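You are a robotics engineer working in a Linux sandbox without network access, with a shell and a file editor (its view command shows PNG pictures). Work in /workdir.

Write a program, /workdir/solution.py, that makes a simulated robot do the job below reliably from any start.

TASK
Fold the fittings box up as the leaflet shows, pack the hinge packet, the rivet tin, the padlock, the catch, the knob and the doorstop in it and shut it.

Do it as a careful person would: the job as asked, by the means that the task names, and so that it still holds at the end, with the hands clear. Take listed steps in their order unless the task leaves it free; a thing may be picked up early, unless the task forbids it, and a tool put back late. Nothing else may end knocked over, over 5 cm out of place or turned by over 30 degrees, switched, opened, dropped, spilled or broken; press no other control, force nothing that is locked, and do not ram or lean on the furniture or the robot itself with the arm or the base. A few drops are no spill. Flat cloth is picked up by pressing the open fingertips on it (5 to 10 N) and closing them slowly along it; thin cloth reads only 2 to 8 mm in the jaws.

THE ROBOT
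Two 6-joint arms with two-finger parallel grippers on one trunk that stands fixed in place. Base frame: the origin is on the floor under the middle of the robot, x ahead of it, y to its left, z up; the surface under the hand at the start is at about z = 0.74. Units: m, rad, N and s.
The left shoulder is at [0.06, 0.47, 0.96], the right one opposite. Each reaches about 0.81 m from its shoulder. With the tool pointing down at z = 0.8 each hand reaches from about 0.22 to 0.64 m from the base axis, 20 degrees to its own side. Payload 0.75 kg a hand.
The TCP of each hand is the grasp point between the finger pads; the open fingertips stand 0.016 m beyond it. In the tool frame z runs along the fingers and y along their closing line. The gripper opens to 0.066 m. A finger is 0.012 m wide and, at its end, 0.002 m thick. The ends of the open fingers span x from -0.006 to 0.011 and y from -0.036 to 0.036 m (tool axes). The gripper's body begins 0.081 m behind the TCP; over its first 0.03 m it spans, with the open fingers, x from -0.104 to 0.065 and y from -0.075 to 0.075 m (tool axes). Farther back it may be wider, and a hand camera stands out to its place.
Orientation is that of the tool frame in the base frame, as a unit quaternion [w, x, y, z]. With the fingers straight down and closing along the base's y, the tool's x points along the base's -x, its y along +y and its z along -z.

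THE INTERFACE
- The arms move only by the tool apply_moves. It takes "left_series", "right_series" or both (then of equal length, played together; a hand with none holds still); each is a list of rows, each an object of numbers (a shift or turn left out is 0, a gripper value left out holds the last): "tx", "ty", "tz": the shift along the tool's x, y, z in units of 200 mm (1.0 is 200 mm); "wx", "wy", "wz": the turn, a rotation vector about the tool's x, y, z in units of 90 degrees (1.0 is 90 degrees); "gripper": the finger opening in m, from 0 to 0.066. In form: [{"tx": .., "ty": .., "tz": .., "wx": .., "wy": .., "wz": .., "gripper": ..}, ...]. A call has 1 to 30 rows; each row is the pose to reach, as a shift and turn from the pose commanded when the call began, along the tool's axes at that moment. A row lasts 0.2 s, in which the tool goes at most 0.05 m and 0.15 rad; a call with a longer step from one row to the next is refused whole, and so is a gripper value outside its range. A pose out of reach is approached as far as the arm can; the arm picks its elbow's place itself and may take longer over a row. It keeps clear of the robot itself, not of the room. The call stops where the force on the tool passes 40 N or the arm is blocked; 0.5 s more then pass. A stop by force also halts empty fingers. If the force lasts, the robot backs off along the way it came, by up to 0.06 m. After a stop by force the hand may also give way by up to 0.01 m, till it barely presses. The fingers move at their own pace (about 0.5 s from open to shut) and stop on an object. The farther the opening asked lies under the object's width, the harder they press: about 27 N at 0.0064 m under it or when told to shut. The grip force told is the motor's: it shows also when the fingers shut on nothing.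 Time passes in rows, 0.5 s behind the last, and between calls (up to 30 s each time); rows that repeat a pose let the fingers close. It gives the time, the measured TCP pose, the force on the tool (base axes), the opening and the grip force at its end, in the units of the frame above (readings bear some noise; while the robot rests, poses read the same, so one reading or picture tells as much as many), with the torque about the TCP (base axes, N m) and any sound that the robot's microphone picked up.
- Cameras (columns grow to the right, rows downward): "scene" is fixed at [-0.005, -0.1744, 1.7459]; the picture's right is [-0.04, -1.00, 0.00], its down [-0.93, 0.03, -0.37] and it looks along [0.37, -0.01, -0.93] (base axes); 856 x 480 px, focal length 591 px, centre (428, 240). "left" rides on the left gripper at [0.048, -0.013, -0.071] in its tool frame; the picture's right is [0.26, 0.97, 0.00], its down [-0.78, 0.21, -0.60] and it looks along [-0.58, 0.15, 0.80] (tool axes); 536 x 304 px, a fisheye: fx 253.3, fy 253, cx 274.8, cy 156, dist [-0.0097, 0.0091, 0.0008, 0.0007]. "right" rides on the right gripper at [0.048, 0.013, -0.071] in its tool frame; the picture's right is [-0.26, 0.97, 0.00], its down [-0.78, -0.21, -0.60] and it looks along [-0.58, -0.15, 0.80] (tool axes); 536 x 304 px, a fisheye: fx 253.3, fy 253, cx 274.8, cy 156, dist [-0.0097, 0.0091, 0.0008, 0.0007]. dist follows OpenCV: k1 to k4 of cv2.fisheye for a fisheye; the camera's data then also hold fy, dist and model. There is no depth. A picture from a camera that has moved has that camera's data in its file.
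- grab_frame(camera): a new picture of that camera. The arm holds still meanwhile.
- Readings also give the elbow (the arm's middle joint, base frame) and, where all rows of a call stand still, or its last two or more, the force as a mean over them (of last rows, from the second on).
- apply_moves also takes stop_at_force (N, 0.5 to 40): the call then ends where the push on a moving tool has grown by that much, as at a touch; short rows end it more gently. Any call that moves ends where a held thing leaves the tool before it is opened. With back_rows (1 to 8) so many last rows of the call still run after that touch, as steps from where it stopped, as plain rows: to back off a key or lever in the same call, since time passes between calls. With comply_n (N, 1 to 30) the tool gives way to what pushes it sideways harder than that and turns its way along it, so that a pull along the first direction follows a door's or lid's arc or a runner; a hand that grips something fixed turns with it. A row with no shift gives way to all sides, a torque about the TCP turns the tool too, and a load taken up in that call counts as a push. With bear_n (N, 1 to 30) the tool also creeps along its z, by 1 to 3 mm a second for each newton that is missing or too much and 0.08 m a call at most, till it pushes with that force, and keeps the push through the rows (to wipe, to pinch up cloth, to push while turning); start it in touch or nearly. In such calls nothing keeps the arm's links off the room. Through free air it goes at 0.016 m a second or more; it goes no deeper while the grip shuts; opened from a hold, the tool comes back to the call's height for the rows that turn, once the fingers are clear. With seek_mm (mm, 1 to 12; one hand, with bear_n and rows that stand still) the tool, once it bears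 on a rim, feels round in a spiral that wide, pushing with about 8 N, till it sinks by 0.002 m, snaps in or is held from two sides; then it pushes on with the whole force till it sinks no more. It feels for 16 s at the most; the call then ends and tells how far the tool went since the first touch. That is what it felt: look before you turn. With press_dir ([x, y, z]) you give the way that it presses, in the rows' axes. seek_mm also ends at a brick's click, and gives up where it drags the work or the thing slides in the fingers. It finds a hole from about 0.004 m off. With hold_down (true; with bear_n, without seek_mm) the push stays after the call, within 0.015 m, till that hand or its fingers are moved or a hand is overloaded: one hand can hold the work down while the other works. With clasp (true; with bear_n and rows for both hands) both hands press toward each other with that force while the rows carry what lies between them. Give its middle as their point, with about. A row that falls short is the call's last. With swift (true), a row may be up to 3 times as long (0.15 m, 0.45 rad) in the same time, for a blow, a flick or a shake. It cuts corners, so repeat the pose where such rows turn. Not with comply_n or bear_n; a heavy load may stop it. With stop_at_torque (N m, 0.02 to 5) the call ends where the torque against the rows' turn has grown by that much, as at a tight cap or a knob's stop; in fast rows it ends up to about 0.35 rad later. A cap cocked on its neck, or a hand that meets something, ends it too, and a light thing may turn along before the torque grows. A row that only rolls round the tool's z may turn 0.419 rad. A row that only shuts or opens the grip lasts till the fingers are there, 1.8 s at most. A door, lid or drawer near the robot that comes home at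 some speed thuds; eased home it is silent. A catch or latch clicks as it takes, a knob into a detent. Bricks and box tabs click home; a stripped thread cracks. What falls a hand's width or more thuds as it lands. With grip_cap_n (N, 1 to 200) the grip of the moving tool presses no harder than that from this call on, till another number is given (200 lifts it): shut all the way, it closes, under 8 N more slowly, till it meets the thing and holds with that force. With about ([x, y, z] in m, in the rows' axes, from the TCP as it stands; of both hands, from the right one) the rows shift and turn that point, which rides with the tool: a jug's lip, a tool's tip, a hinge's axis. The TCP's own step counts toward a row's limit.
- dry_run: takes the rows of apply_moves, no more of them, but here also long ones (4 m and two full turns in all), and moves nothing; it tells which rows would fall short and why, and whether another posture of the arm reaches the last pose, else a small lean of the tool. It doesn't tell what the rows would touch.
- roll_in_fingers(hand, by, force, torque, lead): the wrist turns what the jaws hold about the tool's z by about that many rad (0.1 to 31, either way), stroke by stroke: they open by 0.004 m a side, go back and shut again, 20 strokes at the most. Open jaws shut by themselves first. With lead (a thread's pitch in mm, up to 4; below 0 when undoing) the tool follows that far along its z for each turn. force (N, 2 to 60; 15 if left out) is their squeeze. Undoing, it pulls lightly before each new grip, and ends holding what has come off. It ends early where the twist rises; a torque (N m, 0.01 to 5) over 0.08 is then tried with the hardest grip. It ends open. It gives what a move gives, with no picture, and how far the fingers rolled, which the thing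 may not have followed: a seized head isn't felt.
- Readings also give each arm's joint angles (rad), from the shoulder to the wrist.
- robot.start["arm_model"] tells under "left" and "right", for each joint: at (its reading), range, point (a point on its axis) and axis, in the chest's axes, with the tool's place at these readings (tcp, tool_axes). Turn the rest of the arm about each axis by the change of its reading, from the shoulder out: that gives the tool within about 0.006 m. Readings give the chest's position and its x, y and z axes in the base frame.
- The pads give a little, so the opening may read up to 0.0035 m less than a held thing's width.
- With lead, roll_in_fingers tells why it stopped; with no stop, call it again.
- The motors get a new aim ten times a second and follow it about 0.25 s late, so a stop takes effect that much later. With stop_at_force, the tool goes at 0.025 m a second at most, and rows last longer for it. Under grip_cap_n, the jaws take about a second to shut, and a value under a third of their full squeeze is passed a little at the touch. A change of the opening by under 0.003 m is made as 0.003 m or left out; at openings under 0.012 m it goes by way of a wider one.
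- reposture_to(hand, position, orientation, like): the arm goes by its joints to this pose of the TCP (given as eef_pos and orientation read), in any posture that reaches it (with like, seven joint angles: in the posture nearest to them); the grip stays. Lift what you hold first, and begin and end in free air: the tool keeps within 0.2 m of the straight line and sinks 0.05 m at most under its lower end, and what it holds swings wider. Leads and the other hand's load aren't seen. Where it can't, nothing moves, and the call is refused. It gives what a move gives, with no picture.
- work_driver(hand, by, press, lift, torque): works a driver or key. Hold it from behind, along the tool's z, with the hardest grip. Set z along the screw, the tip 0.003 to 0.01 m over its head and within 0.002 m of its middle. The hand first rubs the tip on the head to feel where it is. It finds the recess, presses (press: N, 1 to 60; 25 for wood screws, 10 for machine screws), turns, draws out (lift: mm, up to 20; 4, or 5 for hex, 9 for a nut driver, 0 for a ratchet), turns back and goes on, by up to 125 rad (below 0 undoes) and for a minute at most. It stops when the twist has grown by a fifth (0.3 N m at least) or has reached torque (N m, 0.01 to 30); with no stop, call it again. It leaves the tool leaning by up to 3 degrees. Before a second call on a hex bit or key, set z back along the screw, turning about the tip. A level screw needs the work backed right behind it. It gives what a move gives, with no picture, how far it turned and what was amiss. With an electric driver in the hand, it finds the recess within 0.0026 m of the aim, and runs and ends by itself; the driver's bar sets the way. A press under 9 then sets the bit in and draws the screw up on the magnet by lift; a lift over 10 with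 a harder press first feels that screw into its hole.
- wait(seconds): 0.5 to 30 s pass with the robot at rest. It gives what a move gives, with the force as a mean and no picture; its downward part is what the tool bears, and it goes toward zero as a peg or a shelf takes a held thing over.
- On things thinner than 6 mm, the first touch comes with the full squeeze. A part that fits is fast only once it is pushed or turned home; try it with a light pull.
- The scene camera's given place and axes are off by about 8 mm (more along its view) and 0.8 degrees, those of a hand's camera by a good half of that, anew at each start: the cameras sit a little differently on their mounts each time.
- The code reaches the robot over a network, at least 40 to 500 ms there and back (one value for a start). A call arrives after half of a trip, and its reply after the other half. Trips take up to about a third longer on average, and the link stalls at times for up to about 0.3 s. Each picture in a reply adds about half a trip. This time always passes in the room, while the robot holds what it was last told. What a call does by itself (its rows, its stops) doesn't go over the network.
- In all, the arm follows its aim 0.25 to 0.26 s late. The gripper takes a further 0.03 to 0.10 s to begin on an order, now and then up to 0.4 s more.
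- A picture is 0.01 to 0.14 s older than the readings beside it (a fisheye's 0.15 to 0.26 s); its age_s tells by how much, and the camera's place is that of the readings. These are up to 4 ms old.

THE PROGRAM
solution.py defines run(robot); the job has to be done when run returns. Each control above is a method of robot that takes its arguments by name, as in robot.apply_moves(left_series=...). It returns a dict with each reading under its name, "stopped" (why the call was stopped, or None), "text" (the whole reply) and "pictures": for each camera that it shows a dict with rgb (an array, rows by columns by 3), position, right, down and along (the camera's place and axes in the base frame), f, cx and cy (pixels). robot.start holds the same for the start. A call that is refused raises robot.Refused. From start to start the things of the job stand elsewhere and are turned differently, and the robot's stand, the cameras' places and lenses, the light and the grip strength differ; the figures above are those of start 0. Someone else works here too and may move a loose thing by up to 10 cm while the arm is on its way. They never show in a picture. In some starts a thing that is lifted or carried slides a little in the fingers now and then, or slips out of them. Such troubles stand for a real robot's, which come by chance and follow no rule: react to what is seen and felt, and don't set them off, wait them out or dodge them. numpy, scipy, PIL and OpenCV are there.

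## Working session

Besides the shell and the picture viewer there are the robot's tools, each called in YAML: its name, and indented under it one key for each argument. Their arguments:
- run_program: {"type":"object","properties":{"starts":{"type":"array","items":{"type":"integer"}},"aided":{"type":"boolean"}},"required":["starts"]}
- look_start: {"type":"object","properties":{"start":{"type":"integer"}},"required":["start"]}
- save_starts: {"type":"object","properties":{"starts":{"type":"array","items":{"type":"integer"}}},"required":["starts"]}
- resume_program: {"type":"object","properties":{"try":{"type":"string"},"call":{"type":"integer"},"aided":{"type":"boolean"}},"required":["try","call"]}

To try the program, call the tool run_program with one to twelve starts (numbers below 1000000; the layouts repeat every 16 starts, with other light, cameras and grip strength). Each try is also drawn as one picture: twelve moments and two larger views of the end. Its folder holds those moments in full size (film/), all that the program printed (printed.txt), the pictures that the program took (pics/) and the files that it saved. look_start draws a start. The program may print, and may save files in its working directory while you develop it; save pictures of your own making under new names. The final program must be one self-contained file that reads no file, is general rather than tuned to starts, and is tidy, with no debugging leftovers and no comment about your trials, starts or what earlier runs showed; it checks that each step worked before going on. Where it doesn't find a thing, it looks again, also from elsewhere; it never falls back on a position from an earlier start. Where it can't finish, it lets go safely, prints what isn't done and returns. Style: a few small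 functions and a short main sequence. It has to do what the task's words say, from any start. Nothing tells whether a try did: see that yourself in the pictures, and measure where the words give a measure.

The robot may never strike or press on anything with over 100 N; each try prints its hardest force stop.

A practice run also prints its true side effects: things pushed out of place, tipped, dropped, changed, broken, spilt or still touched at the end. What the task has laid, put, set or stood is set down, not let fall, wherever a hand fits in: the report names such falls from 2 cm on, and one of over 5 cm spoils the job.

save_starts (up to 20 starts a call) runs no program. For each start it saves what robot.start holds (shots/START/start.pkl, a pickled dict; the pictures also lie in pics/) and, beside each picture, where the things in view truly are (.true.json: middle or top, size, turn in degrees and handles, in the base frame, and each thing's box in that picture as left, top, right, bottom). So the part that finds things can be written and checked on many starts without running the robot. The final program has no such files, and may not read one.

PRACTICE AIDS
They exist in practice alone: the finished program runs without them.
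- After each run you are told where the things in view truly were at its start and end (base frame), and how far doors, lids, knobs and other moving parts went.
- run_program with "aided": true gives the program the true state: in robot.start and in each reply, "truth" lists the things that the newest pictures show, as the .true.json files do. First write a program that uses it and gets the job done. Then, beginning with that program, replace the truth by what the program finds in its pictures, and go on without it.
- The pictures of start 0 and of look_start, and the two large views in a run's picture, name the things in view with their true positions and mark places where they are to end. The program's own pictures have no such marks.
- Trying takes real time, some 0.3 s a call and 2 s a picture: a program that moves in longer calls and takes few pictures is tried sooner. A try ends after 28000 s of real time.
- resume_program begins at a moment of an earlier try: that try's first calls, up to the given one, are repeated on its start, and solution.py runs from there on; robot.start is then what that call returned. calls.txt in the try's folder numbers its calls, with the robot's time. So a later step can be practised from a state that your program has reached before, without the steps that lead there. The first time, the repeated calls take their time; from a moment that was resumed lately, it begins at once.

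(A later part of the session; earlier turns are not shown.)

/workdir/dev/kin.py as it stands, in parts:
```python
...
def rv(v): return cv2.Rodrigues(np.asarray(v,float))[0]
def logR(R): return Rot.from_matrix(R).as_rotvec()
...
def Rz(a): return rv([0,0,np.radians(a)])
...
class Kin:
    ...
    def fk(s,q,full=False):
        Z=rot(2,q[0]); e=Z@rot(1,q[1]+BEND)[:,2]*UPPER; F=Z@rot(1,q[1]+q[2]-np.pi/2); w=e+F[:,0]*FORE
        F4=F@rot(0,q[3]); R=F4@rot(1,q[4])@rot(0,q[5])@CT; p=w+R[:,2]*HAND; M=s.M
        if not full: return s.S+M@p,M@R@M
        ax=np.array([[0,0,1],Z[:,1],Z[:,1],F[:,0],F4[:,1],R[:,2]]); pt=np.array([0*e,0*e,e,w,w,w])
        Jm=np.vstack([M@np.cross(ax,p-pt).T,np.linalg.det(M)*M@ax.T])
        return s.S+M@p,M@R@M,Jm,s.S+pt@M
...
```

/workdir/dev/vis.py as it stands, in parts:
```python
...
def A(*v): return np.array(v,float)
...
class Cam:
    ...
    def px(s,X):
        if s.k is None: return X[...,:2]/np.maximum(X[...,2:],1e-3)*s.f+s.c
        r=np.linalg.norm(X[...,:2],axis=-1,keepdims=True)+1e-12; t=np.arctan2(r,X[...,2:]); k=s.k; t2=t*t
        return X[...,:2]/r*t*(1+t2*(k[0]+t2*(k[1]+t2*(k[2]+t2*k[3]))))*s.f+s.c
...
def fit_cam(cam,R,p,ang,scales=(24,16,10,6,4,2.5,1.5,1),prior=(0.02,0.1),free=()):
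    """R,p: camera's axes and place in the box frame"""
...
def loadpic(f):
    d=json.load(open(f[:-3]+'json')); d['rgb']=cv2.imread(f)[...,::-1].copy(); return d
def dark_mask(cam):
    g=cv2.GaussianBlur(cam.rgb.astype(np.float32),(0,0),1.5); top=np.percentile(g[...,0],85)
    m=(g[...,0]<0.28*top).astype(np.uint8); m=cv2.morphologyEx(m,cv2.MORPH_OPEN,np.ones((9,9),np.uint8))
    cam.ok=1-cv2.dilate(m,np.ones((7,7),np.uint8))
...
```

View /workdir/tmp/a.png

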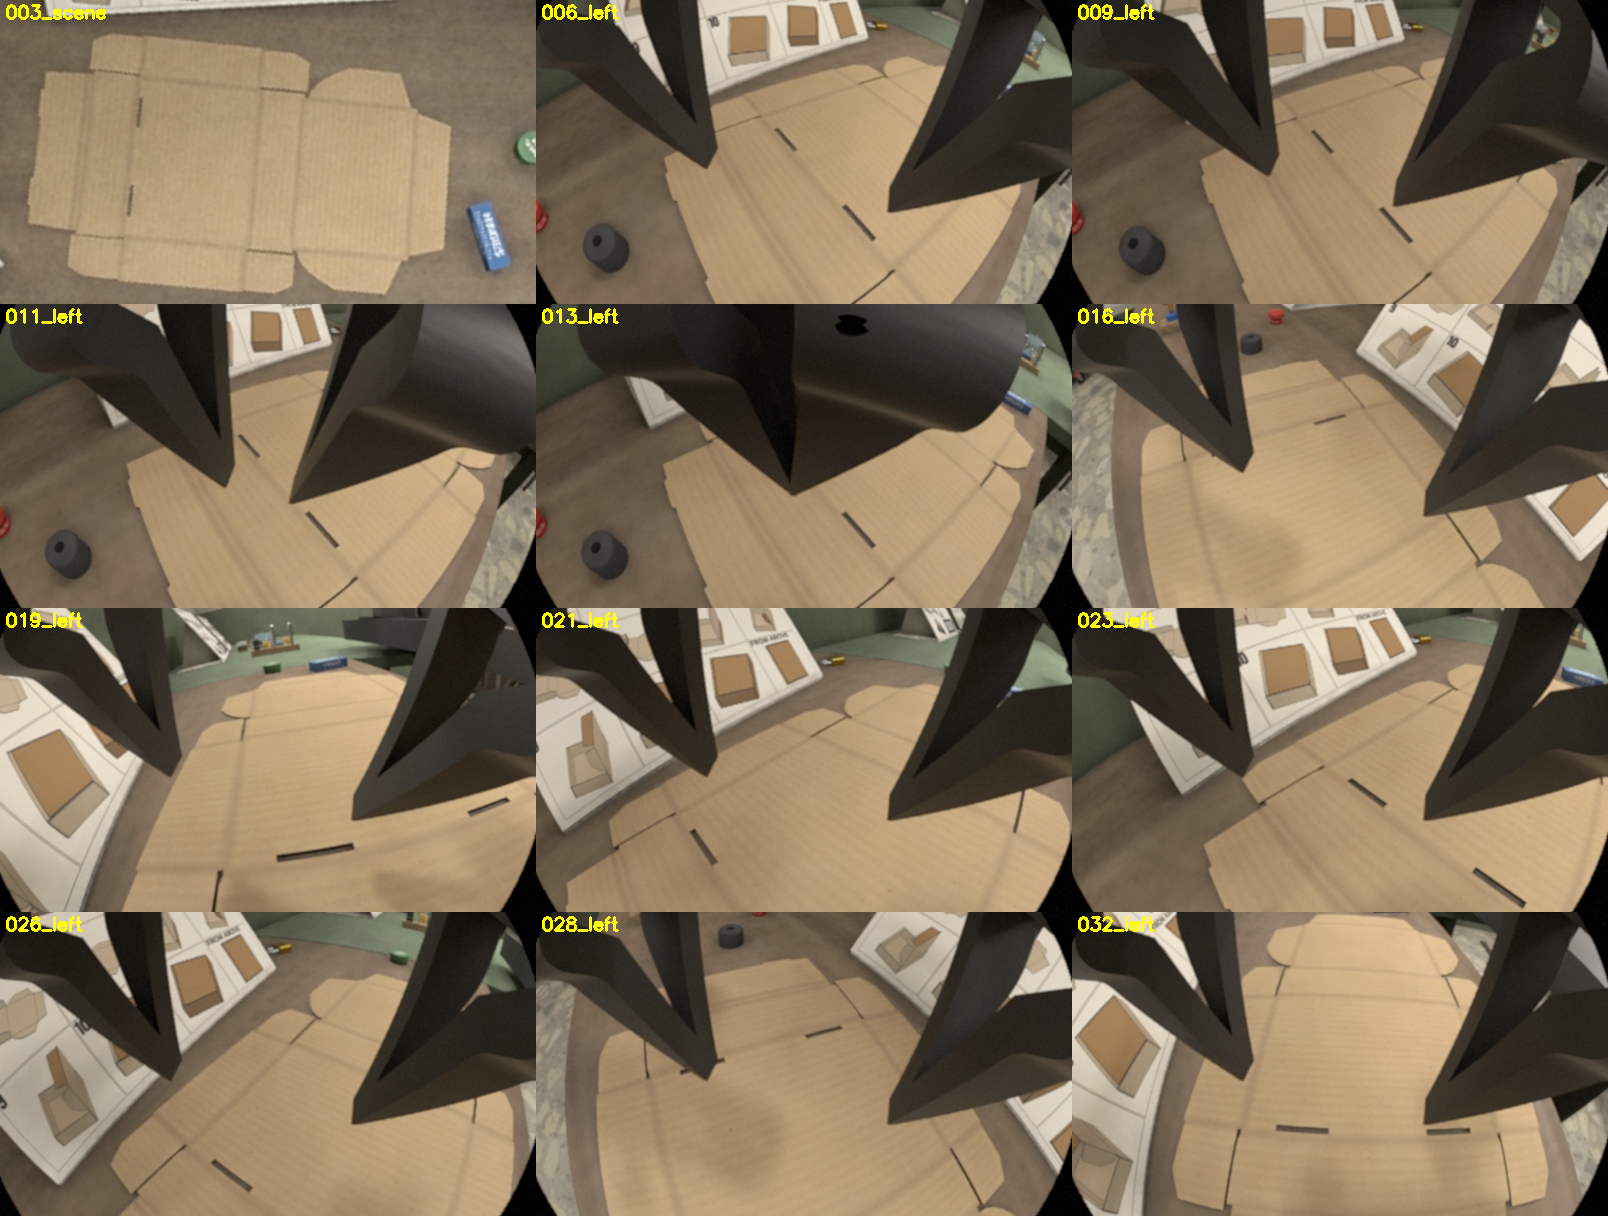

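```bash
cd /workdir && cat > dev/an10.py <<'EOF'
import sys,glob,pickle; sys.path.insert(0,'/workdir/dev')
from vis import *
out={}
for run in('010_start3','010_start12','010_start25'):
    am,log=pickle.load(open(f'/workdir/runs/{run}/log.pkl','rb'))
    fs=[f for f in sorted(glob.glob(f'/workdir/runs/{run}/pics/*.png')) if '/000_' not in f]
    L=[l for l in log if l['tag']=='pic']; assert len(L)==len(fs)
    rec=[]
    for l,f in zip(L,fs):
        h=l['cam']
        if h=='scene': continue
        cam=Cam(loadpic(f)); dark_mask(cam)
        b=l['truth']['fittings box']; c=np.array(b['centre']); c[2]=0.7415; B=Rz(b['yaw']-180)
        R,p,a,info=fit_cam(cam,B.T@cam.R,B.T@(cam.pos-c),{})
        g=info['good']; rms=np.sqrt(np.mean(info['res'][g]**2))
        e=B@p+c-cam.pos; w=logR(B@R@cam.R.T)
        d=l[h]; Rc=d['R'].T@cam.R; pc=d['R'].T@(cam.pos-d['p'])
        rec.append(dict(h=h,f=f,R=B@R,p=B@p+c,Rb=R,pb=p,box=(c,b['yaw']),d=d,Rc=Rc,pc=pc,rms=rms,good=g.mean(),sd=info['sd'],touch=l.get('touch',0)))
        print(run,f[-13:-4],np.round(c[:2]*1000),b['yaw'],'n',len(g),'good %.2f rms %.2f'%(g.mean(),rms),'e',np.round(e*1000,1),'w',np.round(np.degrees(w),2),'sd',np.round(info['sd'][:3]*1000,1))
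    out[run]=rec
pickle.dump(out,open('/workdir/tmp/an10.pkl','wb'))
EOF
python3 dev/an10.py
```

```text
010_start3 /006_left [431.  46.] 175.0 n 305 good 0.93 rms 0.43 e [  4.8   0.  -10.2] w [ 0.89  0.07 -1.96] sd [0.7 0.5 0.6]
010_start3 /009_left [431.  46.] 175.0 n 289 good 0.90 rms 0.43 e [  4.9   0.3 -10.5] w [ 0.83  0.1  -1.97] sd [0.6 0.5 0.6]
010_start3 /011_left [431.  46.] 175.0 n 244 good 0.98 rms 0.39 e [  4.9   0.3 -10.7] w [ 0.8   0.07 -1.98] sd [0.6 0.5 0.6]
010_start3 /013_left [431.  46.] 175.0 n 234 good 0.97 rms 0.34 e [ 5.5 -0.5 -9.8] w [ 1.07  0.25 -2.01] sd [1.1 0.5 0.8]
010_start3 /016_left [431.  46.] 175.0 n 275 good 0.93 rms 0.34 e [  1.4   5.5 -12.2] w [ 0.5  -0.53 -1.81] sd [1.1 1.1 0.4]
010_start3 /019_left [431.  46.] 175.0 n 272 good 0.91 rms 0.37 e [ 1.5 -6.2 -6.7] w [ 1.41 -0.76 -1.5 ] sd [0.5 0.5 0.8]
010_start3 /021_left [431.  46.] 175.0 n 279 good 0.93 rms 0.38 e [ 8.2 -0.3 -8.9] w [ 1.37 -0.04 -1.92] sd [0.7 0.6 0.4]
010_start3 /023_left [431.  46.] 175.0 n 261 good 0.90 rms 0.41 e [ 6.9 -0.3 -9.1] w [ 1.34  0.05 -1.82] sd [1.  0.5 0.4]
010_start3 /026_left [431.  46.] 175.0 n 271 good 0.98 rms 0.35 e [ 6.2 -1.2 -9.2] w [ 1.33  0.12 -1.73] sd [0.9 0.6 0.5]
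010_start3 /028_left [431.  46.] 175.0 n 264 good 0.95 rms 0.37 e [  0.6   5.2 -12.1] w [ 0.36 -0.58 -1.9 ] sd [0.8 0.8 0.3]
010_start3 /032_left [431.  46.] 175.0 n 394 good 0.96 rms 0.36 e [  2.3  -3.3 -10. ] w [ 1.26  0.1  -1.72] sd [0.6 0.3 0.3]
010_start3 /034_left [431.  46.] 175.0 n 253 good 0.92 rms 0.41 e [ 3.4 -1.6 -9.4] w [ 1.08  0.17 -1.82] sd [0.6 0.2 0.2]
010_start3 /037_left [431.  46.] 175.0 n 381 good 0.97 rms 0.41 e [ -2.7  -3.  -10.6] w [ 1.28 -0.06 -1.62] sd [0.6 0.4 0.5]
010_start3 /039_left [431.  46.] 175.0 n 332 good 0.97 rms 0.33 e [ 4.3 -3.1 -9.5] w [ 1.59  0.1  -1.78] sd [0.7 0.4 0.5]
010_start3 /042_left [431.  46.] 175.0 n 225 good 0.97 rms 0.34 e [  2.    4.9 -11.8] w [ 0.46 -0.3  -1.78] sd [0.9 0.8 0.4]
010_start3 /044_left [431.  46.] 175.0 n 334 good 0.85 rms 0.47 e [ 6.4  0.3 -9.2] w [ 1.1   0.13 -1.84] sd [0.3 0.4 0.6]
010_start3 /055_left [432.  45.] 175.0 n 222 good 0.92 rms 0.46 e [ 4.8 -2.8 -7.8] w [ 1.15 -0.2  -1.9 ] sd [0.3 0.2 0.3]
010_start3 /066_left [432.  45.] 175.0 n 191 good 0.80 rms 0.44 e [ 1.6 -5.8 -7. ] w [ 1.48 -0.31 -1.54] sd [0.6 0.3 0.3]
010_start3 073_right [432.  45.] 175.0 n 287 good 0.94 rms 0.33 e [ 3.5 -7.8  0.2] w [0.52 3.72 1.02] sd [1.  1.  0.8]
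010_start3 075_right [432.  45.] 175.0 n 289 good 0.86 rms 0.35 e [ 3.4 -7.8  0.1] w [0.47 3.67 1.  ] sd [0.8 1.  0.6]
010_start3 077_right [432.  45.] 175.0 n 288 good 0.80 rms 0.32 e [ 3.  -8.4 -0.4] w [0.51 3.56 1.07] sd [0.8 0.9 0.5]
010_start3 080_right [432.  45.] 175.0 n 268 good 0.94 rms 0.34 e [ 3.3 -8.  -0.1] w [0.45 3.63 1.05] sd [1.  0.8 0.6]
010_start3 082_right [432.  45.] 175.0 n 212 good 0.86 rms 0.29 e [ 6.  -5.2  0.3] w [0.22 2.16 0.73] sd [1.3 1.2 0.9]
010_start3 085_right [432.  45.] 175.0 n 225 good 0.92 rms 0.34 e [16.6 -8.6 -4.8] w [-1.99  2.01 -0.98] sd [1.  0.6 0.6]
010_start3 087_right [432.  45.] 175.0 n 266 good 0.88 rms 0.29 e [  5.3 -10.5  -2.3] w [-1.11  3.26 -0.28] sd [0.6 0.9 0.6]
010_start3 090_right [432.  45.] 175.0 n 269 good 0.97 rms 0.37 e [  3.7 -10.2  -2. ] w [1.17 3.19 1.94] sd [0.9 0.6 0.4]
010_start3 092_right [432.  45.] 175.0 n 219 good 0.92 rms 0.32 e [  7.1 -10.7  -4.1] w [-1.51  2.15 -0.71] sd [0.6 1.  0.5]
010_start3 095_right [432.  45.] 175.0 n 326 good 0.97 rms 0.37 e [  7.7 -11.7  -4.4] w [0.27 3.51 1.36] sd [1.  0.7 0.5]
010_start3 097_right [432.  45.] 175.0 n 173 good 0.94 rms 0.30 e [ 1.9 -9.  -1. ] w [0.5  3.14 0.95] sd [0.8 0.8 0.8]
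010_start3 100_right [432.  45.] 175.0 n 215 good 0.93 rms 0.27 e [ 4.5 -7.1 -0.3] w [0.04 3.69 1.05] sd [0.7 1.  0.4]
010_start3 102_right [432.  45.] 175.0 n 307 good 0.96 rms 0.37 e [  7.7 -12.   -3.9] w [0.7  4.08 1.71] sd [1.  0.7 0.5]
010_start3 105_right [432.  45.] 175.0 n 251 good 0.98 rms 0.34 e [ 3.1 -6.6  2.2] w [1.39 3.48 2.11] sd [0.9 0.8 0.4]
010_start3 107_right [432.  45.] 175.0 n 359 good 0.88 rms 0.42 e [ 9.6 -6.8 -4.2] w [-1.7   2.58  0.88] sd [0.4 0.6 0.4]
010_start3 110_right [432.  45.] 175.0 n 309 good 0.96 rms 0.33 e [  5.  -13.1  -2.8] w [-0.18  3.97  1.03] sd [0.7 0.3 0.5]
010_start3 120_right [434.  47.] 175.0 n 202 good 0.96 rms 0.36 e [  4.6 -10.3  -2.1] w [0.12 2.48 0.24] sd [0.6 0.7 0.5]
010_start3 132_right [437.  50.] 175.0 n 154 good 0.70 rms 0.24 e [ 7.8 -2.7  0.1] w [-0.14  1.96 -0.4 ] sd [6.5 3.2 1. ]
010_start12 /006_left [399.   6.] 169.0 n 343 good 0.95 rms 0.47 e [-5.4  7.8  8.6] w [-2.31  1.07  1.62] sd [0.6 0.6 0.7]
010_start12 /009_left [399.   6.] 169.0 n 319 good 0.82 rms 0.45 e [-5.4  8.2  8.1] w [-2.39  1.06  1.55] sd [0.6 0.6 0.8]
010_start12 /011_left [399.   6.] 169.0 n 360 good 0.72 rms 0.43 e [-5.4  7.7  8.6] w [-2.23  1.11  1.59] sd [0.6 0.5 0.7]
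010_start12 /013_left [399.   6.] 169.0 n 311 good 0.83 rms 0.35 e [-5.1  7.3  8.9] w [-2.18  1.21  1.58] sd [0.7 0.5 0.6]
010_start12 /016_left [399.   6.] 169.0 n 298 good 0.86 rms 0.31 e [10.5 12.3  7.5] w [-2.76  1.82  0.94] sd [1.2 0.6 0.8]
010_start12 /018_left [399.   6.] 169.0 n 278 good 0.91 rms 0.34 e [ 1.2 10.5 10.1] w [-1.95  0.66  2.38] sd [0.8 0.4 0.5]
010_start12 /021_left [399.   6.] 169.0 n 314 good 0.90 rms 0.44 e [ 8.3 11.9  7.6] w [-2.73  1.49  1.5 ] sd [0.5 0.3 0.5]
010_start12 /025_left [399.   6.] 169.0 n 248 good 0.98 rms 0.35 e [ 0.9 -2.1 14.1] w [-1.49  2.15  0.87] sd [1.1 0.9 0.6]
010_start12 /027_left [399.   6.] 169.0 n 220 good 0.98 rms 0.30 e [ 0.1  1.2 13.5] w [-1.73  1.74  1.23] sd [1.5 0.8 0.5]
010_start12 /030_left [399.   6.] 169.0 n 211 good 0.99 rms 0.26 e [-5.6  2.7  9.8] w [-2.39  0.75  0.74] sd [1.2 1.  0.8]
010_start12 /032_left [399.   6.] 169.0 n 358 good 0.86 rms 0.30 e [ 4.8 11.5  8.1] w [-2.83  1.84  0.52] sd [1.  0.4 0.5]
010_start12 /036_left [399.   6.] 169.0 n 204 good 0.91 rms 0.29 e [ 4.4 -3.  13.9] w [-2.29  1.95  0.7 ] sd [2.1 0.7 0.7]
010_start12 /038_left [399.   6.] 169.0 n 318 good 0.88 rms 0.35 e [-4.7  4.  10.9] w [-1.91  1.59  1.5 ] sd [0.3 0.5 0.4]
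010_start12 /041_left [399.   6.] 169.0 n 299 good 0.98 rms 0.31 e [-1.4 12.8  7.6] w [-2.65  1.2   1.2 ] sd [0.7 0.3 0.4]
010_start12 /043_left [399.   6.] 169.0 n 318 good 0.97 rms 0.44 e [-4.   8.9  8.8] w [-2.09  1.5   1.65] sd [0.5 0.4 0.6]
010_start12 /045_left [399.   6.] 169.0 n 318 good 0.92 rms 0.35 e [ 3.4 13.5  7. ] w [-2.57  1.04  1.96] sd [0.7 0.3 0.3]
010_start12 /057_left [401.   4.] 169.0 n 208 good 0.40 rms 0.87 e [ 0.9  5.  15.7] w [2.01 6.82 5.04] sd [0.4 0.4 0.4]
010_start12 /071_left [402.   3.] 169.0 n 200 good 0.94 rms 0.44 e [ 2.6 17.8  7.1] w [-1.62  0.97  2.92] sd [0.3 0.3 0.3]
010_start12 078_right [402.   3.] 169.0 n 271 good 0.91 rms 0.35 e [ 6.6 -1.3 -4.4] w [-0.72  1.89  1.31] sd [1.  1.1 0.7]
010_start12 080_right [402.   3.] 169.0 n 258 good 0.92 rms 0.38 e [ 7.  -1.4 -4.2] w [-0.7   1.93  1.33] sd [1.  0.9 0.7]
010_start12 082_right [402.   3.] 169.0 n 234 good 0.88 rms 0.38 e [ 7.2 -1.4 -3.9] w [-0.71  2.    1.28] sd [1.  0.8 0.6]
010_start12 085_right [402.   3.] 169.0 n 221 good 0.94 rms 0.33 e [ 6.5 -1.1 -4.5] w [-0.78  1.87  1.35] sd [1.  0.8 0.6]
010_start12 087_right [402.   3.] 169.0 n 256 good 0.98 rms 0.35 e [ 3.8  0.5 -2.8] w [-0.5   1.42  1.62] sd [0.8 0.8 0.7]
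010_start12 089_right [402.   3.] 169.0 n 182 good 0.97 rms 0.26 e [ 8.9 -4.  -8.9] w [-1.67  0.93  0.83] sd [0.9 1.  1.3]
010_start12 092_right [402.   3.] 169.0 n 250 good 0.97 rms 0.36 e [ 4.8 -0.4 -3.9] w [-0.94  1.77  1.43] sd [0.7 0.9 0.6]
010_start12 094_right [402.   3.] 169.0 n 252 good 0.94 rms 0.28 e [ 7.7 -1.  -5.3] w [-1.03  1.13  1.18] sd [1.  1.  0.4]
010_start12 096_right [402.   3.] 169.0 n 266 good 0.92 rms 0.34 e [ 6.3 -5.4 -5.9] w [-0.56  1.94  1.68] sd [0.7 0.5 0.3]
010_start12 099_right [402.   3.] 169.0 n 263 good 0.99 rms 0.37 e [ 6.1 -1.3 -5.9] w [-1.69  1.66  1.12] sd [0.9 0.8 0.6]
010_start12 101_right [402.   3.] 169.0 n 239 good 0.90 rms 0.39 e [ 2.1 -0.2 -5.1] w [-0.22  1.43  1.84] sd [0.5 0.6 0.4]
010_start12 103_right [402.   3.] 169.0 n 236 good 0.95 rms 0.37 e [ 4.1  2.2 -3.1] w [0.86 1.09 1.88] sd [1.  0.6 0.5]
010_start12 106_right [402.   3.] 169.0 n 234 good 0.99 rms 0.34 e [ 5.5 -2.  -5.1] w [-0.79  1.49  1.68] sd [0.8 0.6 0.4]
010_start12 108_right [402.   3.] 169.0 n 205 good 0.90 rms 0.38 e [ 3.7 -0.1 -3.1] w [-0.43  1.86  1.54] sd [0.9 0.6 0.9]
010_start12 110_right [402.   3.] 169.0 n 182 good 0.95 rms 0.31 e [ 5.4 -1.3 -5. ] w [-1.62  1.7   1.04] sd [2.  0.6 0.5]
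010_start12 113_right [402.   3.] 169.0 n 147 good 0.97 rms 0.35 e [ 4.6 -0.4 -5.7] w [-1.84  1.09  1.2 ] sd [0.9 0.6 0.9]
010_start12 122_right [402.   3.] 169.0 n 161 good 0.90 rms 0.42 e [ 5.5 -0.1 -5. ] w [-0.54  1.1   1.34] sd [0.9 0.6 0.5]
010_start12 133_right [404.   5.] 169.0 n 123 good 0.41 rms 0.70 e [-0.3  2.7 -3.9] w [-0.87  2.18  7.35] sd [4.6 3.3 1.1]
010_start25 /007_left [443. -47.] -176.0 n 290 good 0.98 rms 0.44 e [ 1.6 -3.1  0.4] w [-1.35  0.49  4.37] sd [1.1 0.6 0.6]
010_start25 /009_left [443. -47.] -176.0 n 276 good 0.95 rms 0.42 e [ 1.5 -2.8  0.1] w [-1.39  0.5   4.4 ] sd [0.9 0.6 0.6]
010_start25 /011_left [443. -47.] -176.0 n 244 good 0.50 rms 0.83 e [ 17.5 -19.4  10.8] w [4.19 4.66 3.4 ] sd [1.7 1.1 0.7]
010_start25 /014_left [443. -47.] -176.0 n 286 good 0.80 rms 0.34 e [ 2.4 -3.4  0.6] w [-1.2   0.71  4.3 ] sd [1.6 0.5 0.8]
010_start25 /017_left [443. -47.] -176.0 n 227 good 0.94 rms 0.35 e [ 2.6 -3.1 -0.6] w [-0.74 -0.1   4.69] sd [0.5 0.6 0.8]
010_start25 /019_left [443. -47.] -176.0 n 315 good 0.96 rms 0.34 e [ 0.3 -3.1  0.8] w [-1.61  0.7   4.38] sd [1.1 0.5 0.7]
010_start25 /022_left [443. -47.] -176.0 n 303 good 0.97 rms 0.28 e [ 0.3 -2.7  0.6] w [-0.88  2.11  4.23] sd [0.7 0.5 0.7]
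010_start25 /024_left [443. -47.] -176.0 n 373 good 0.99 rms 0.39 e [ 0.9 -4.1  1. ] w [-1.3   1.14  4.41] sd [0.5 0.3 0.4]
010_start25 /027_left [443. -47.] -176.0 n 380 good 0.85 rms 0.40 e [ 2.2 -5.3  2.1] w [-0.64  2.7   3.69] sd [0.2 0.3 0.6]
010_start25 /029_left [443. -47.] -176.0 n 292 good 0.88 rms 0.39 e [ 3.8 -3.1  0.8] w [-1.53  1.64  4.45] sd [0.5 0.5 1. ]
010_start25 /032_left [443. -47.] -176.0 n 301 good 0.99 rms 0.33 e [ 2.4 -3.2  0.3] w [-1.04  1.99  3.91] sd [0.9 0.5 0.6]
010_start25 /035_left [443. -47.] -176.0 n 331 good 0.98 rms 0.30 e [-1.  -3.  -1.4] w [-1.9  3.3  3.2] sd [1.3 0.4 0.7]
010_start25 /039_left [443. -47.] -176.0 n 248 good 0.96 rms 0.36 e [2.3 0.1 1.9] w [-0.38  0.18  4.42] sd [1.  0.8 0.9]
010_start25 /042_left [443. -47.] -176.0 n 261 good 0.98 rms 0.33 e [ 0.6 -3.2  1. ] w [-1.7   1.11  4.34] sd [0.9 0.5 0.4]
010_start25 /044_left [443. -47.] -176.0 n 390 good 0.99 rms 0.31 e [ 0.  -2.4  0. ] w [-0.97  0.56  4.53] sd [0.8 0.3 0.3]
010_start25 /046_left [443. -47.] -176.0 n 274 good 0.98 rms 0.26 e [ 0.  -3.1  1.2] w [-1.23  1.33  4.46] sd [1.  0.5 0.4]
010_start25 /057_left [443. -47.] -176.0 n 276 good 0.32 rms 0.80 e [10.5 -7.2  7.6] w [2.03 4.75 1.85] sd [0.8 0.3 0.4]
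010_start25 /072_left [445. -50.] -177.0 n 180 good 0.97 rms 0.38 e [ 1.1 -3.7 -0.2] w [-1.77  2.29  3.13] sd [0.6 0.3 0.2]
010_start25 078_right [445. -50.] -176.0 n 323 good 0.89 rms 0.33 e [-5.7 -2.7  5.1] w [ 3.19  2.09 -7.62] sd [0.7 1.2 0.5]
010_start25 081_right [445. -50.] -176.0 n 259 good 0.95 rms 0.30 e [-5.5 -3.   4.9] w [ 3.23  2.09 -7.58] sd [0.7 1.3 0.5]
010_start25 083_right [445. -50.] -176.0 n 287 good 0.79 rms 0.34 e [-5.8 -2.2  5.1] w [ 3.13  2.08 -7.63] sd [0.7 1.2 0.5]
010_start25 085_right [445. -50.] -176.0 n 301 good 0.75 rms 0.32 e [-5.6 -1.6  5.4] w [ 3.02  2.16 -7.66] sd [0.9 1.1 0.6]
010_start25 088_right [445. -50.] -176.0 n 304 good 0.88 rms 0.42 e [-1.9 -0.9  7.9] w [ 2.17  2.87 -7.58] sd [0.2 0.5 0.3]
010_start25 090_right [445. -50.] -176.0 n 238 good 0.97 rms 0.27 e [-5.2 -2.8  7.9] w [ 2.91  1.92 -6.44] sd [1.  0.7 0.5]
010_start25 093_right [445. -50.] -176.0 n 240 good 0.95 rms 0.38 e [ 8.  -4.5  8.8] w [ 3.99  3.61 -6.69] sd [0.6 0.3 0.4]
010_start25 095_right [445. -50.] -176.0 n 274 good 0.96 rms 0.35 e [-3.8 -1.9  6.5] w [ 2.    2.88 -6.64] sd [0.7 0.6 0.8]
010_start25 098_right [445. -50.] -176.0 n 273 good 0.89 rms 0.29 e [-4.7 -1.3  7.6] w [ 2.63  2.43 -7.62] sd [1.2 1.4 0.5]
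010_start25 100_right [445. -50.] -176.0 n 243 good 0.94 rms 0.38 e [ 8.2 -1.2  7.6] w [ 2.49  2.49 -7.27] sd [0.6 0.4 0.4]
010_start25 103_right [445. -50.] -176.0 n 190 good 0.27 rms 0.89 e [ -5.8 -18.6 -28.3] w [ 7.03 -6.08  7.79] sd [3.1 4.2 1.1]
010_start25 105_right [445. -50.] -176.0 n 330 good 0.93 rms 0.40 e [ 1.  -1.6  7.9] w [ 3.24  3.63 -7.37] sd [0.4 0.6 0.4]
010_start25 107_right [445. -50.] -176.0 n 231 good 0.95 rms 0.40 e [ 2.7 -2.6 11.3] w [ 2.51  3.88 -7.39] sd [0.9 0.7 0.7]
010_start25 110_right [445. -50.] -176.0 n 216 good 0.95 rms 0.38 e [  4.8 -15.4   3.3] w [ 2.53  3.85 -6.26] sd [1.5 1.1 1.2]
010_start25 112_right [445. -50.] -176.0 n 287 good 0.94 rms 0.41 e [ 1.5 -0.4  8.5] w [ 3.5   2.66 -7.61] sd [0.6 0.5 0.5]
010_start25 115_right [445. -50.] -176.0 n 234 good 0.94 rms 0.33 e [-0.3  0.3 10.1] w [ 2.96  2.45 -7.23] sd [1.6 1.2 0.6]
010_start25 126_right [446. -49.] -176.0 n 221 good 0.29 rms 0.86 e [  7.6 -11.   -5.9] w [-2.98  1.86  5.68] sd [0.5 0.7 0.6]
010_start25 140_right [447. -48.] -176.0 n 193 good 0.57 rms 0.30 e [ 4.3 -1.9 10.2] w [ 2.46  2.68 -8.44] sd [0.6 0.6 1.5]
```

```bash
cd /workdir && cat > dev/an10b.py <<'EOF'
import sys,glob,pickle; sys.path.insert(0,'/workdir/dev')
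from vis import *
from scipy.optimize import least_squares
D=pickle.load(open('/workdir/tmp/an10.pkl','rb'))
def grav(k,q):
    p,R,Jm,P=k.fk(q,True)
    ax=Jm[3:].T; masses=[(0.8,(P[0]+P[2])/2,2),(0.7,(P[2]+P[3])/2,4),(0.9,P[3]+R[:,2]*0.09-R[:,0]*0.01,6)]
    tau=np.zeros(6)
    for m,c,n in masses:
        for j in range(n): tau[j]+=ax[j]@np.cross(c-P[j],A(0,0,-9.81*m))
    return tau
for mode in('off','off+flex','off+flex+lash','off+flex+gain'):
  print(mode)
  for run,rec in D.items():
    for h in('left','right'):
        S=[r for r in rec if r['h']==h and r['good']>0.7 and r['rms']<0.6 and not r['touch']]
        k=Kin(h); G=[grav(k,r['d']['q']) for r in S]; q0=np.mean([r['d']['q'] for r in S],0)
        sig=np.r_[[0.05]*6,[0.004]*3,[0.008]*3,0.0004,0.0004,0.005,np.array([1e-9,0.005,0.005,0.02,0.02,1e-9])*(1 if 'flex' in mode else 1e-6),[0.005 if 'lash' in mode else 1e-9]*6,[0.03 if 'gain' in mode else 1e-9]*6]
        def res(y,raw=False):
            x=y*sig; o=[]
            for r,g in zip(S,G):
                d=r['d']; p0,R0=k.fk(d['q']); p,R=k.fk(d['q']+x[:6]+x[15:21]*g+x[21:27]*d['dir']+x[27:33]*(d['q']-q0))
                p=p+d['p']-p0; R=R@R0.T@d['R']
                pc=p+R@(r['pc']+x[6:9]); Rc=R@rv(x[9:12])@r['Rc']
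                c,yaw=r['box']; B=Rz(yaw-180+np.degrees(x[14])); c=c+A(x[12],x[13],0)
                Rm=B@r['Rb']; pm=B@r['pb']+c
                # compare at a point 0.15 ahead of the camera
                a=A(0,0,0.15)
                o.append(np.r_[(pc+Rc@a-pm-Rm@a)/0.0006,logR(Rc@Rm.T)/0.003])
            return np.array(o) if raw else np.r_[np.ravel(o),y]
        s=least_squares(res,np.zeros(len(sig))); x=s.x*sig; o=res(s.x,True)
        print(run[4:],h,len(S),'rms mm',np.round(o[:,:3].std(0)*0.6,1),'deg',np.round(np.degrees(o[:,3:].std(0)*0.003),2),'off',np.round(np.degrees(x[:6]),1),'cam',np.round(x[6:9]*1000,1),np.round(np.degrees(x[9:12]),1),'flex',np.round(x[16:20]*1000,1) if 'flex' in mode else '',np.round(x[21:27]*1000,1) if 'lash' in mode else '',np.round(x[27:33]*100,1) if 'gain' in mode else '')
EOF
python3 dev/an10b.py
```

```text
off
start3 left 16 rms mm [0.3 0.4 0.4] deg [0.1  0.14 0.12] off [ 0.  -0.   0.2 -0.7  0.2 -1.8] cam [-3.3  2.3 10.1] [ 0.4  0.3 -0. ] flex   
start3 right 16 rms mm [0.4 0.5 0.5] deg [0.06 0.14 0.08] off [-1.9  0.4 -0.5  3.7  2.2 -3.6] cam [2.3 4.5 0.8] [-0.3 -0.1 -0.1] flex   
start12 left 16 rms mm [0.3 0.3 0.4] deg [0.1  0.19 0.12] off [-1.2 -0.6  0.8  3.  -0.7 -0.7] cam [ 6.7 -2.8 -8.6] [-0.1 -0.4  0. ] flex   
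start12 right 16 rms mm [0.4 0.4 0.6] deg [0.17 0.2  0.1 ] off [-0.7  0.4 -0.8  1.1  2.  -2.1] cam [-2.8  1.1  6.1] [-0.1  0.1 -0.1] flex   
start25 left 15 rms mm [0.4 0.3 0.7] deg [0.08 0.1  0.11] off [-0.1  0.1 -0.6  0.4  0.5  4.2] cam [-0.8  3.1  1.8] [ 0.1 -0.7 -0.1] flex   
start25 right 15 rms mm [0.6 0.4 0.7] deg [0.11 0.12 0.04] off [-1.3 -0.5  0.9  3.4 -0.8  4.8] cam [ 4.1  1.9 -4.6] [-0.  -0.3  0.1] flex   
off+flex
start3 left 16 rms mm [0.3 0.4 0.3] deg [0.1  0.14 0.09] off [ 0.   0.5 -0.2 -0.7  0.2 -1.7] cam [-3.2  2.4  8.9] [ 0.4  0.3 -0. ] flex [ -0.8   1.6 -10.2  -6.9]  
start3 right 16 rms mm [0.4 0.4 0.5] deg [0.06 0.13 0.09] off [-1.9  0.3 -0.2  3.7  2.2 -3.5] cam [2.3 4.4 0.9] [-0.3 -0.1 -0.1] flex [ 0.1 -1.6  3.2  1.8]  
start12 left 16 rms mm [0.3 0.3 0.4] deg [0.1  0.19 0.12] off [-1.2 -0.4  0.6  3.1 -0.7 -0.8] cam [ 6.7 -2.7 -8.9] [-0.1 -0.4  0. ] flex [-0.4  0.9 -0.3 -9.9]  
start12 right 16 rms mm [0.5 0.4 0.6] deg [0.18 0.18 0.1 ] off [-0.8  0.6 -0.7  1.1  2.1 -2.1] cam [-2.8  1.1  6.1] [-0.1  0.1 -0.1] flex [-0.2 -0.8  5.   3.8]  
start25 left 15 rms mm [0.4 0.3 0.6] deg [0.09 0.1  0.11] off [-0.1  0.6 -0.8  0.5  0.6  4.1] cam [-0.8  3.1  1.5] [ 0.1 -0.7 -0.1] flex [-0.9  0.2  0.9 -2.3]  
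start25 right 15 rms mm [0.5 0.4 0.7] deg [0.1  0.13 0.04] off [-1.3 -0.9  0.6  3.5 -0.8  4.8] cam [ 4.   1.9 -3.7] [ 0.  -0.3  0.1] flex [0.4 2.3 5.7 3.1]  
off+flex+lash
start3 left 16 rms mm [0.3 0.4 0.3] deg [0.09 0.13 0.09] off [ 0.   0.6 -0.5 -0.7  0.2 -1.8] cam [-3.2  2.4  8.9] [0.4 0.3 0. ] flex [-1.   3.1 -9.  -8.9] [-0.4 -0.2  0.1  0.  -0.4 -0.7] 
start3 right 16 rms mm [0.3 0.4 0.5] deg [0.06 0.13 0.1 ] off [-1.9  0.4 -0.4  3.7  2.3 -3.5] cam [2.5 4.4 0.8] [-0.3 -0.1 -0.1] flex [ 0.1 -1.1  0.9 -0.1] [-0.6 -0.3  0.1 -0.7 -0.2 -0.6] 
start12 left 16 rms mm [0.2 0.3 0.4] deg [0.11 0.17 0.09] off [-1.2 -0.4  0.5  3.  -0.6 -0.7] cam [ 6.7 -2.8 -8.8] [-0.1 -0.4  0. ] flex [ -0.3   1.3  -2.8 -11.7] [-0.1 -0.4 -0.3 -1.2 -0.5 -1.1] 
start12 right 16 rms mm [0.4 0.5 0.6] deg [0.17 0.15 0.12] off [-0.7  0.9 -0.8  1.1  2.  -2.2] cam [-2.5  1.1  4.8] [-0.1  0.1 -0.1] flex [-0.6 -0.7 -1.9  2.2] [-1.   0.5  0.2 -1.5  0.1 -0.9] 
start25 left 15 rms mm [0.4 0.2 0.6] deg [0.09 0.1  0.1 ] off [-0.1  0.6 -0.7  0.5  0.6  4.1] cam [-0.8  3.1  1.6] [ 0.1 -0.7 -0.1] flex [-0.9  0.1  2.9 -1.9] [ 0.   0.  -0.2 -0.3 -0.2 -0.9] 
start25 right 15 rms mm [0.4 0.4 0.7] deg [0.1  0.14 0.06] off [-1.3 -0.7  0.8  3.5 -0.9  4.7] cam [ 4.1  1.9 -4.8] [-0.  -0.2  0.1] flex [0.2 1.3 6.4 4.7] [-0.7  0.1  0.3  0.1  1.1 -0.2] 
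off+flex+gain
start3 left 16 rms mm [0.3 0.4 0.3] deg [0.1  0.14 0.09] off [ 0.  -0.2  0.2 -0.7  0.1 -1.8] cam [-3.1  2.4  8.2] [0.4 0.3 0. ] flex [ 1.1 -0.6 -2.4 -7.9]  [-0.6 -1.2 -0.1  0.2  0.1 -0.1]
start3 right 16 rms mm [0.4 0.4 0.5] deg [0.06 0.12 0.1 ] off [-1.9  0.4 -0.8  3.7  2.3 -3.5] cam [2.5 4.4 0.7] [-0.3 -0.1 -0.1] flex [ 0.1  1.1  2.6 -6.1]  [-0.5  0.2  0.3 -0.1 -0.1 -0. ]
start12 left 16 rms mm [0.3 0.2 0.4] deg [0.1  0.18 0.1 ] off [-1.2 -0.1  0.9  3.1 -0.7 -0.8] cam [ 6.9 -2.7 -8.8] [-0.1 -0.3  0. ] flex [ -1.1  -0.2  -6.7 -13.2]  [-0.1 -0.1 -0.6 -0.5 -0.8 -0. ]
start12 right 16 rms mm [0.5 0.4 0.6] deg [0.18 0.18 0.1 ] off [-0.7  0.  -0.9  1.1  2.  -2.1] cam [-2.9  1.1  5.5] [-0.1  0.  -0.1] flex [ 1.2 -0.6 12.1 10.3]  [-0.2 -0.4  0.4  0.3  0.8 -0. ]
start25 left 15 rms mm [0.3 0.3 0.6] deg [0.09 0.1  0.1 ] off [-0.1  0.7 -1.2  0.5  0.6  4.1] cam [-0.8  3.1  1.2] [ 0.1 -0.7 -0.1] flex [-1.   2.4  4.4 -7.2]  [-0.4  0.   0.1  0.  -0.2 -0.1]
start25 right 15 rms mm [0.4 0.3 0.7] deg [0.09 0.13 0.05] off [-1.4 -0.6  1.5  3.5 -0.9  4.7] cam [ 4.1  1.9 -3.8] [-0.  -0.2  0.1] flex [-0.6 -1.7 -0.4  1.1]  [ 0.1 -0.2 -1.  -0.1 -0.7  0.1]
```

```bash
cd /workdir && cat > dev/an10c.py <<'EOF'
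import sys,glob,pickle; sys.path.insert(0,'/workdir/dev')
from vis import *
from scipy.optimize import least_squares
D=pickle.load(open('/workdir/tmp/an10.pkl','rb')); CAL={}
tiles=[]
for run,rec in D.items():
    am,log=pickle.load(open(f'/workdir/runs/{run}/log.pkl','rb'))
    for h in('left','right'):
        S=[r for r in rec if r['h']==h and r['good']>0.7 and r['rms']<0.6 and not r['touch']]
        k=Kin(h)
        sig=np.r_[[0.05]*6,[0.006]*3,[0.008]*3,0.0003,0.0003,0.005]
        def res(y,raw=False):
            x=y*sig; o=[]
            for r in S:
                d=r['d']; p0,R0=k.fk(d['q']); p,R=k.fk(d['q']+x[:6])
                p=p+d['p']-p0; R=R@R0.T@d['R']
                pc=p+R@(r['pc']+x[6:9]); Rc=R@rv(x[9:12])@r['Rc']
                c,yaw=r['box']; B=Rz(yaw-180+np.degrees(x[14])); c=c+A(x[12],x[13],0)
                Rm=B@r['Rb']; pm=B@r['pb']+c
                a=A(0,0,0.15)
                o.append(np.r_[(pc+Rc@a-pm-Rm@a)/0.0006,logR(Rc@Rm.T)/0.003])
            return np.array(o) if raw else np.r_[np.ravel(o),y]
        s=least_squares(res,np.zeros(len(sig))); x=s.x*sig
        pc=S[0]['pc']+x[6:9]; Rc=rv(x[9:12])@S[0]['Rc']
        CAL[int(run[9:]),h]=dict(off=x[:6],pc=pc,Rc=Rc)
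        print(run,h,'pc',np.round(S[0]['pc']*1000,1),np.round(pc*1000,1))
        for l in log:
            if l.get('touch') and l['cam']==h:
                p,R=k.fk(l[h]['q']+x[:6]); cs=np.array([[a,b,0.016] for a in(-.006,.006) for b in(-.002,.002)])
                print('   touch z',np.round((cs@R.T+p)[:,2]*1000-743,1),'F',l[h]['F'],'Rz',np.round(R[2],2))
        for j in(0,3):
            r=[r for r in rec if r['h']==h][j]; cam=Cam(loadpic(r['f'])); w=max(r['d']['w'],0)/2
            K=8; uv=cam.px((A(0,w,0.016)-pc)@Rc); x0,y0=(uv-25).astype(int)
            im=cv2.resize(cam.rgb[y0:y0+50,x0:x0+50,::-1],None,fx=K//2*1.3,fy=K//2*1.3,interpolation=cv2.INTER_CUBIC); im=(255*(im/255.)**0.6).astype(np.uint8)
            for a in(-.006,0,.006):
                for b in(w,w+0.002):
                    u=(cam.px((A(a,b,0.016)-pc)@Rc)-[x0,y0]+0.5)*5.2; cv2.circle(im,tuple(u.astype(int).tolist()),2,(0,255,0),-1)
            tiles.append(im)
pickle.dump(CAL,open('/workdir/dev/cal.pkl','wb'))
cv2.imwrite('tmp/a.png',np.vstack([np.hstack(tiles[i:i+4]) for i in(0,4,8)]))
EOF
python3 dev/an10c.py
```

```text
010_start3 left pc [ 47.1 -12.2 -70.4] [ 43.8  -9.8 -60.2]
   touch z [6. 6. 1. 1.] F [-5.1  4.9 11.6] Rz [-0.42  0.02 -0.91]
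   touch z [ 2.2  3.7 -0.1  1.4] F [-7.4  6.3 10.2] Rz [-0.19  0.36 -0.91]
010_start3 right pc [ 47.9  12.3 -71.2] [ 50.2  16.8 -70.4]
   touch z [ 3.8  4.  -1.  -0.8] F [-8.1 -7.3 11.4] Rz [-0.4   0.04 -0.92]
   touch z [ 0.4  1.9 -1.6 -0.2] F [-6.1 -7.4 11.4] Rz [-0.17  0.36 -0.92]
010_start12 left pc [ 48.3 -13.6 -69.9] [ 55.  -16.4 -78.5]
   touch z [6.4 6.3 1.2 1.2] F [-7.   6.7 12.1] Rz [-0.43 -0.02 -0.9 ]
   touch z [3.1 4.6 0.3 1.8] F [-7.2  6.7 11.2] Rz [-0.23  0.36 -0.9 ]
010_start12 right pc [ 48.   13.3 -71.3] [ 45.2  14.4 -65. ]
   touch z [5.6 5.6 0.8 0.8] F [-7.4 -8.4 12.3] Rz [-0.4   0.01 -0.92]
   touch z [ 1.1  2.5 -1.1  0.3] F [-8.5 -7.5 10.5] Rz [-0.19  0.35 -0.92]
010_start25 left pc [ 48.9 -13.2 -70.7] [ 48.1 -10.  -68.8]
   touch z [6.2 6.  1.2 1.1] F [-7.7  8.   9.7] Rz [-0.41 -0.04 -0.91]
   touch z [ 2.6  4.  -0.4  1. ] F [-8.9  9.9 10.8] Rz [-0.24  0.35 -0.91]
010_start25 right pc [ 47.6  13.1 -71. ] [ 51.7  15.1 -75.7]
   touch z [5.9 6.2 0.8 1. ] F [-8.4 -6.4 11.9] Rz [-0.43  0.07 -0.9 ]
   touch z [ 0.7  2.4 -1.1  0.5] F [-7.9 -5.7 11. ] Rz [-0.16  0.41 -0.9 ]
```

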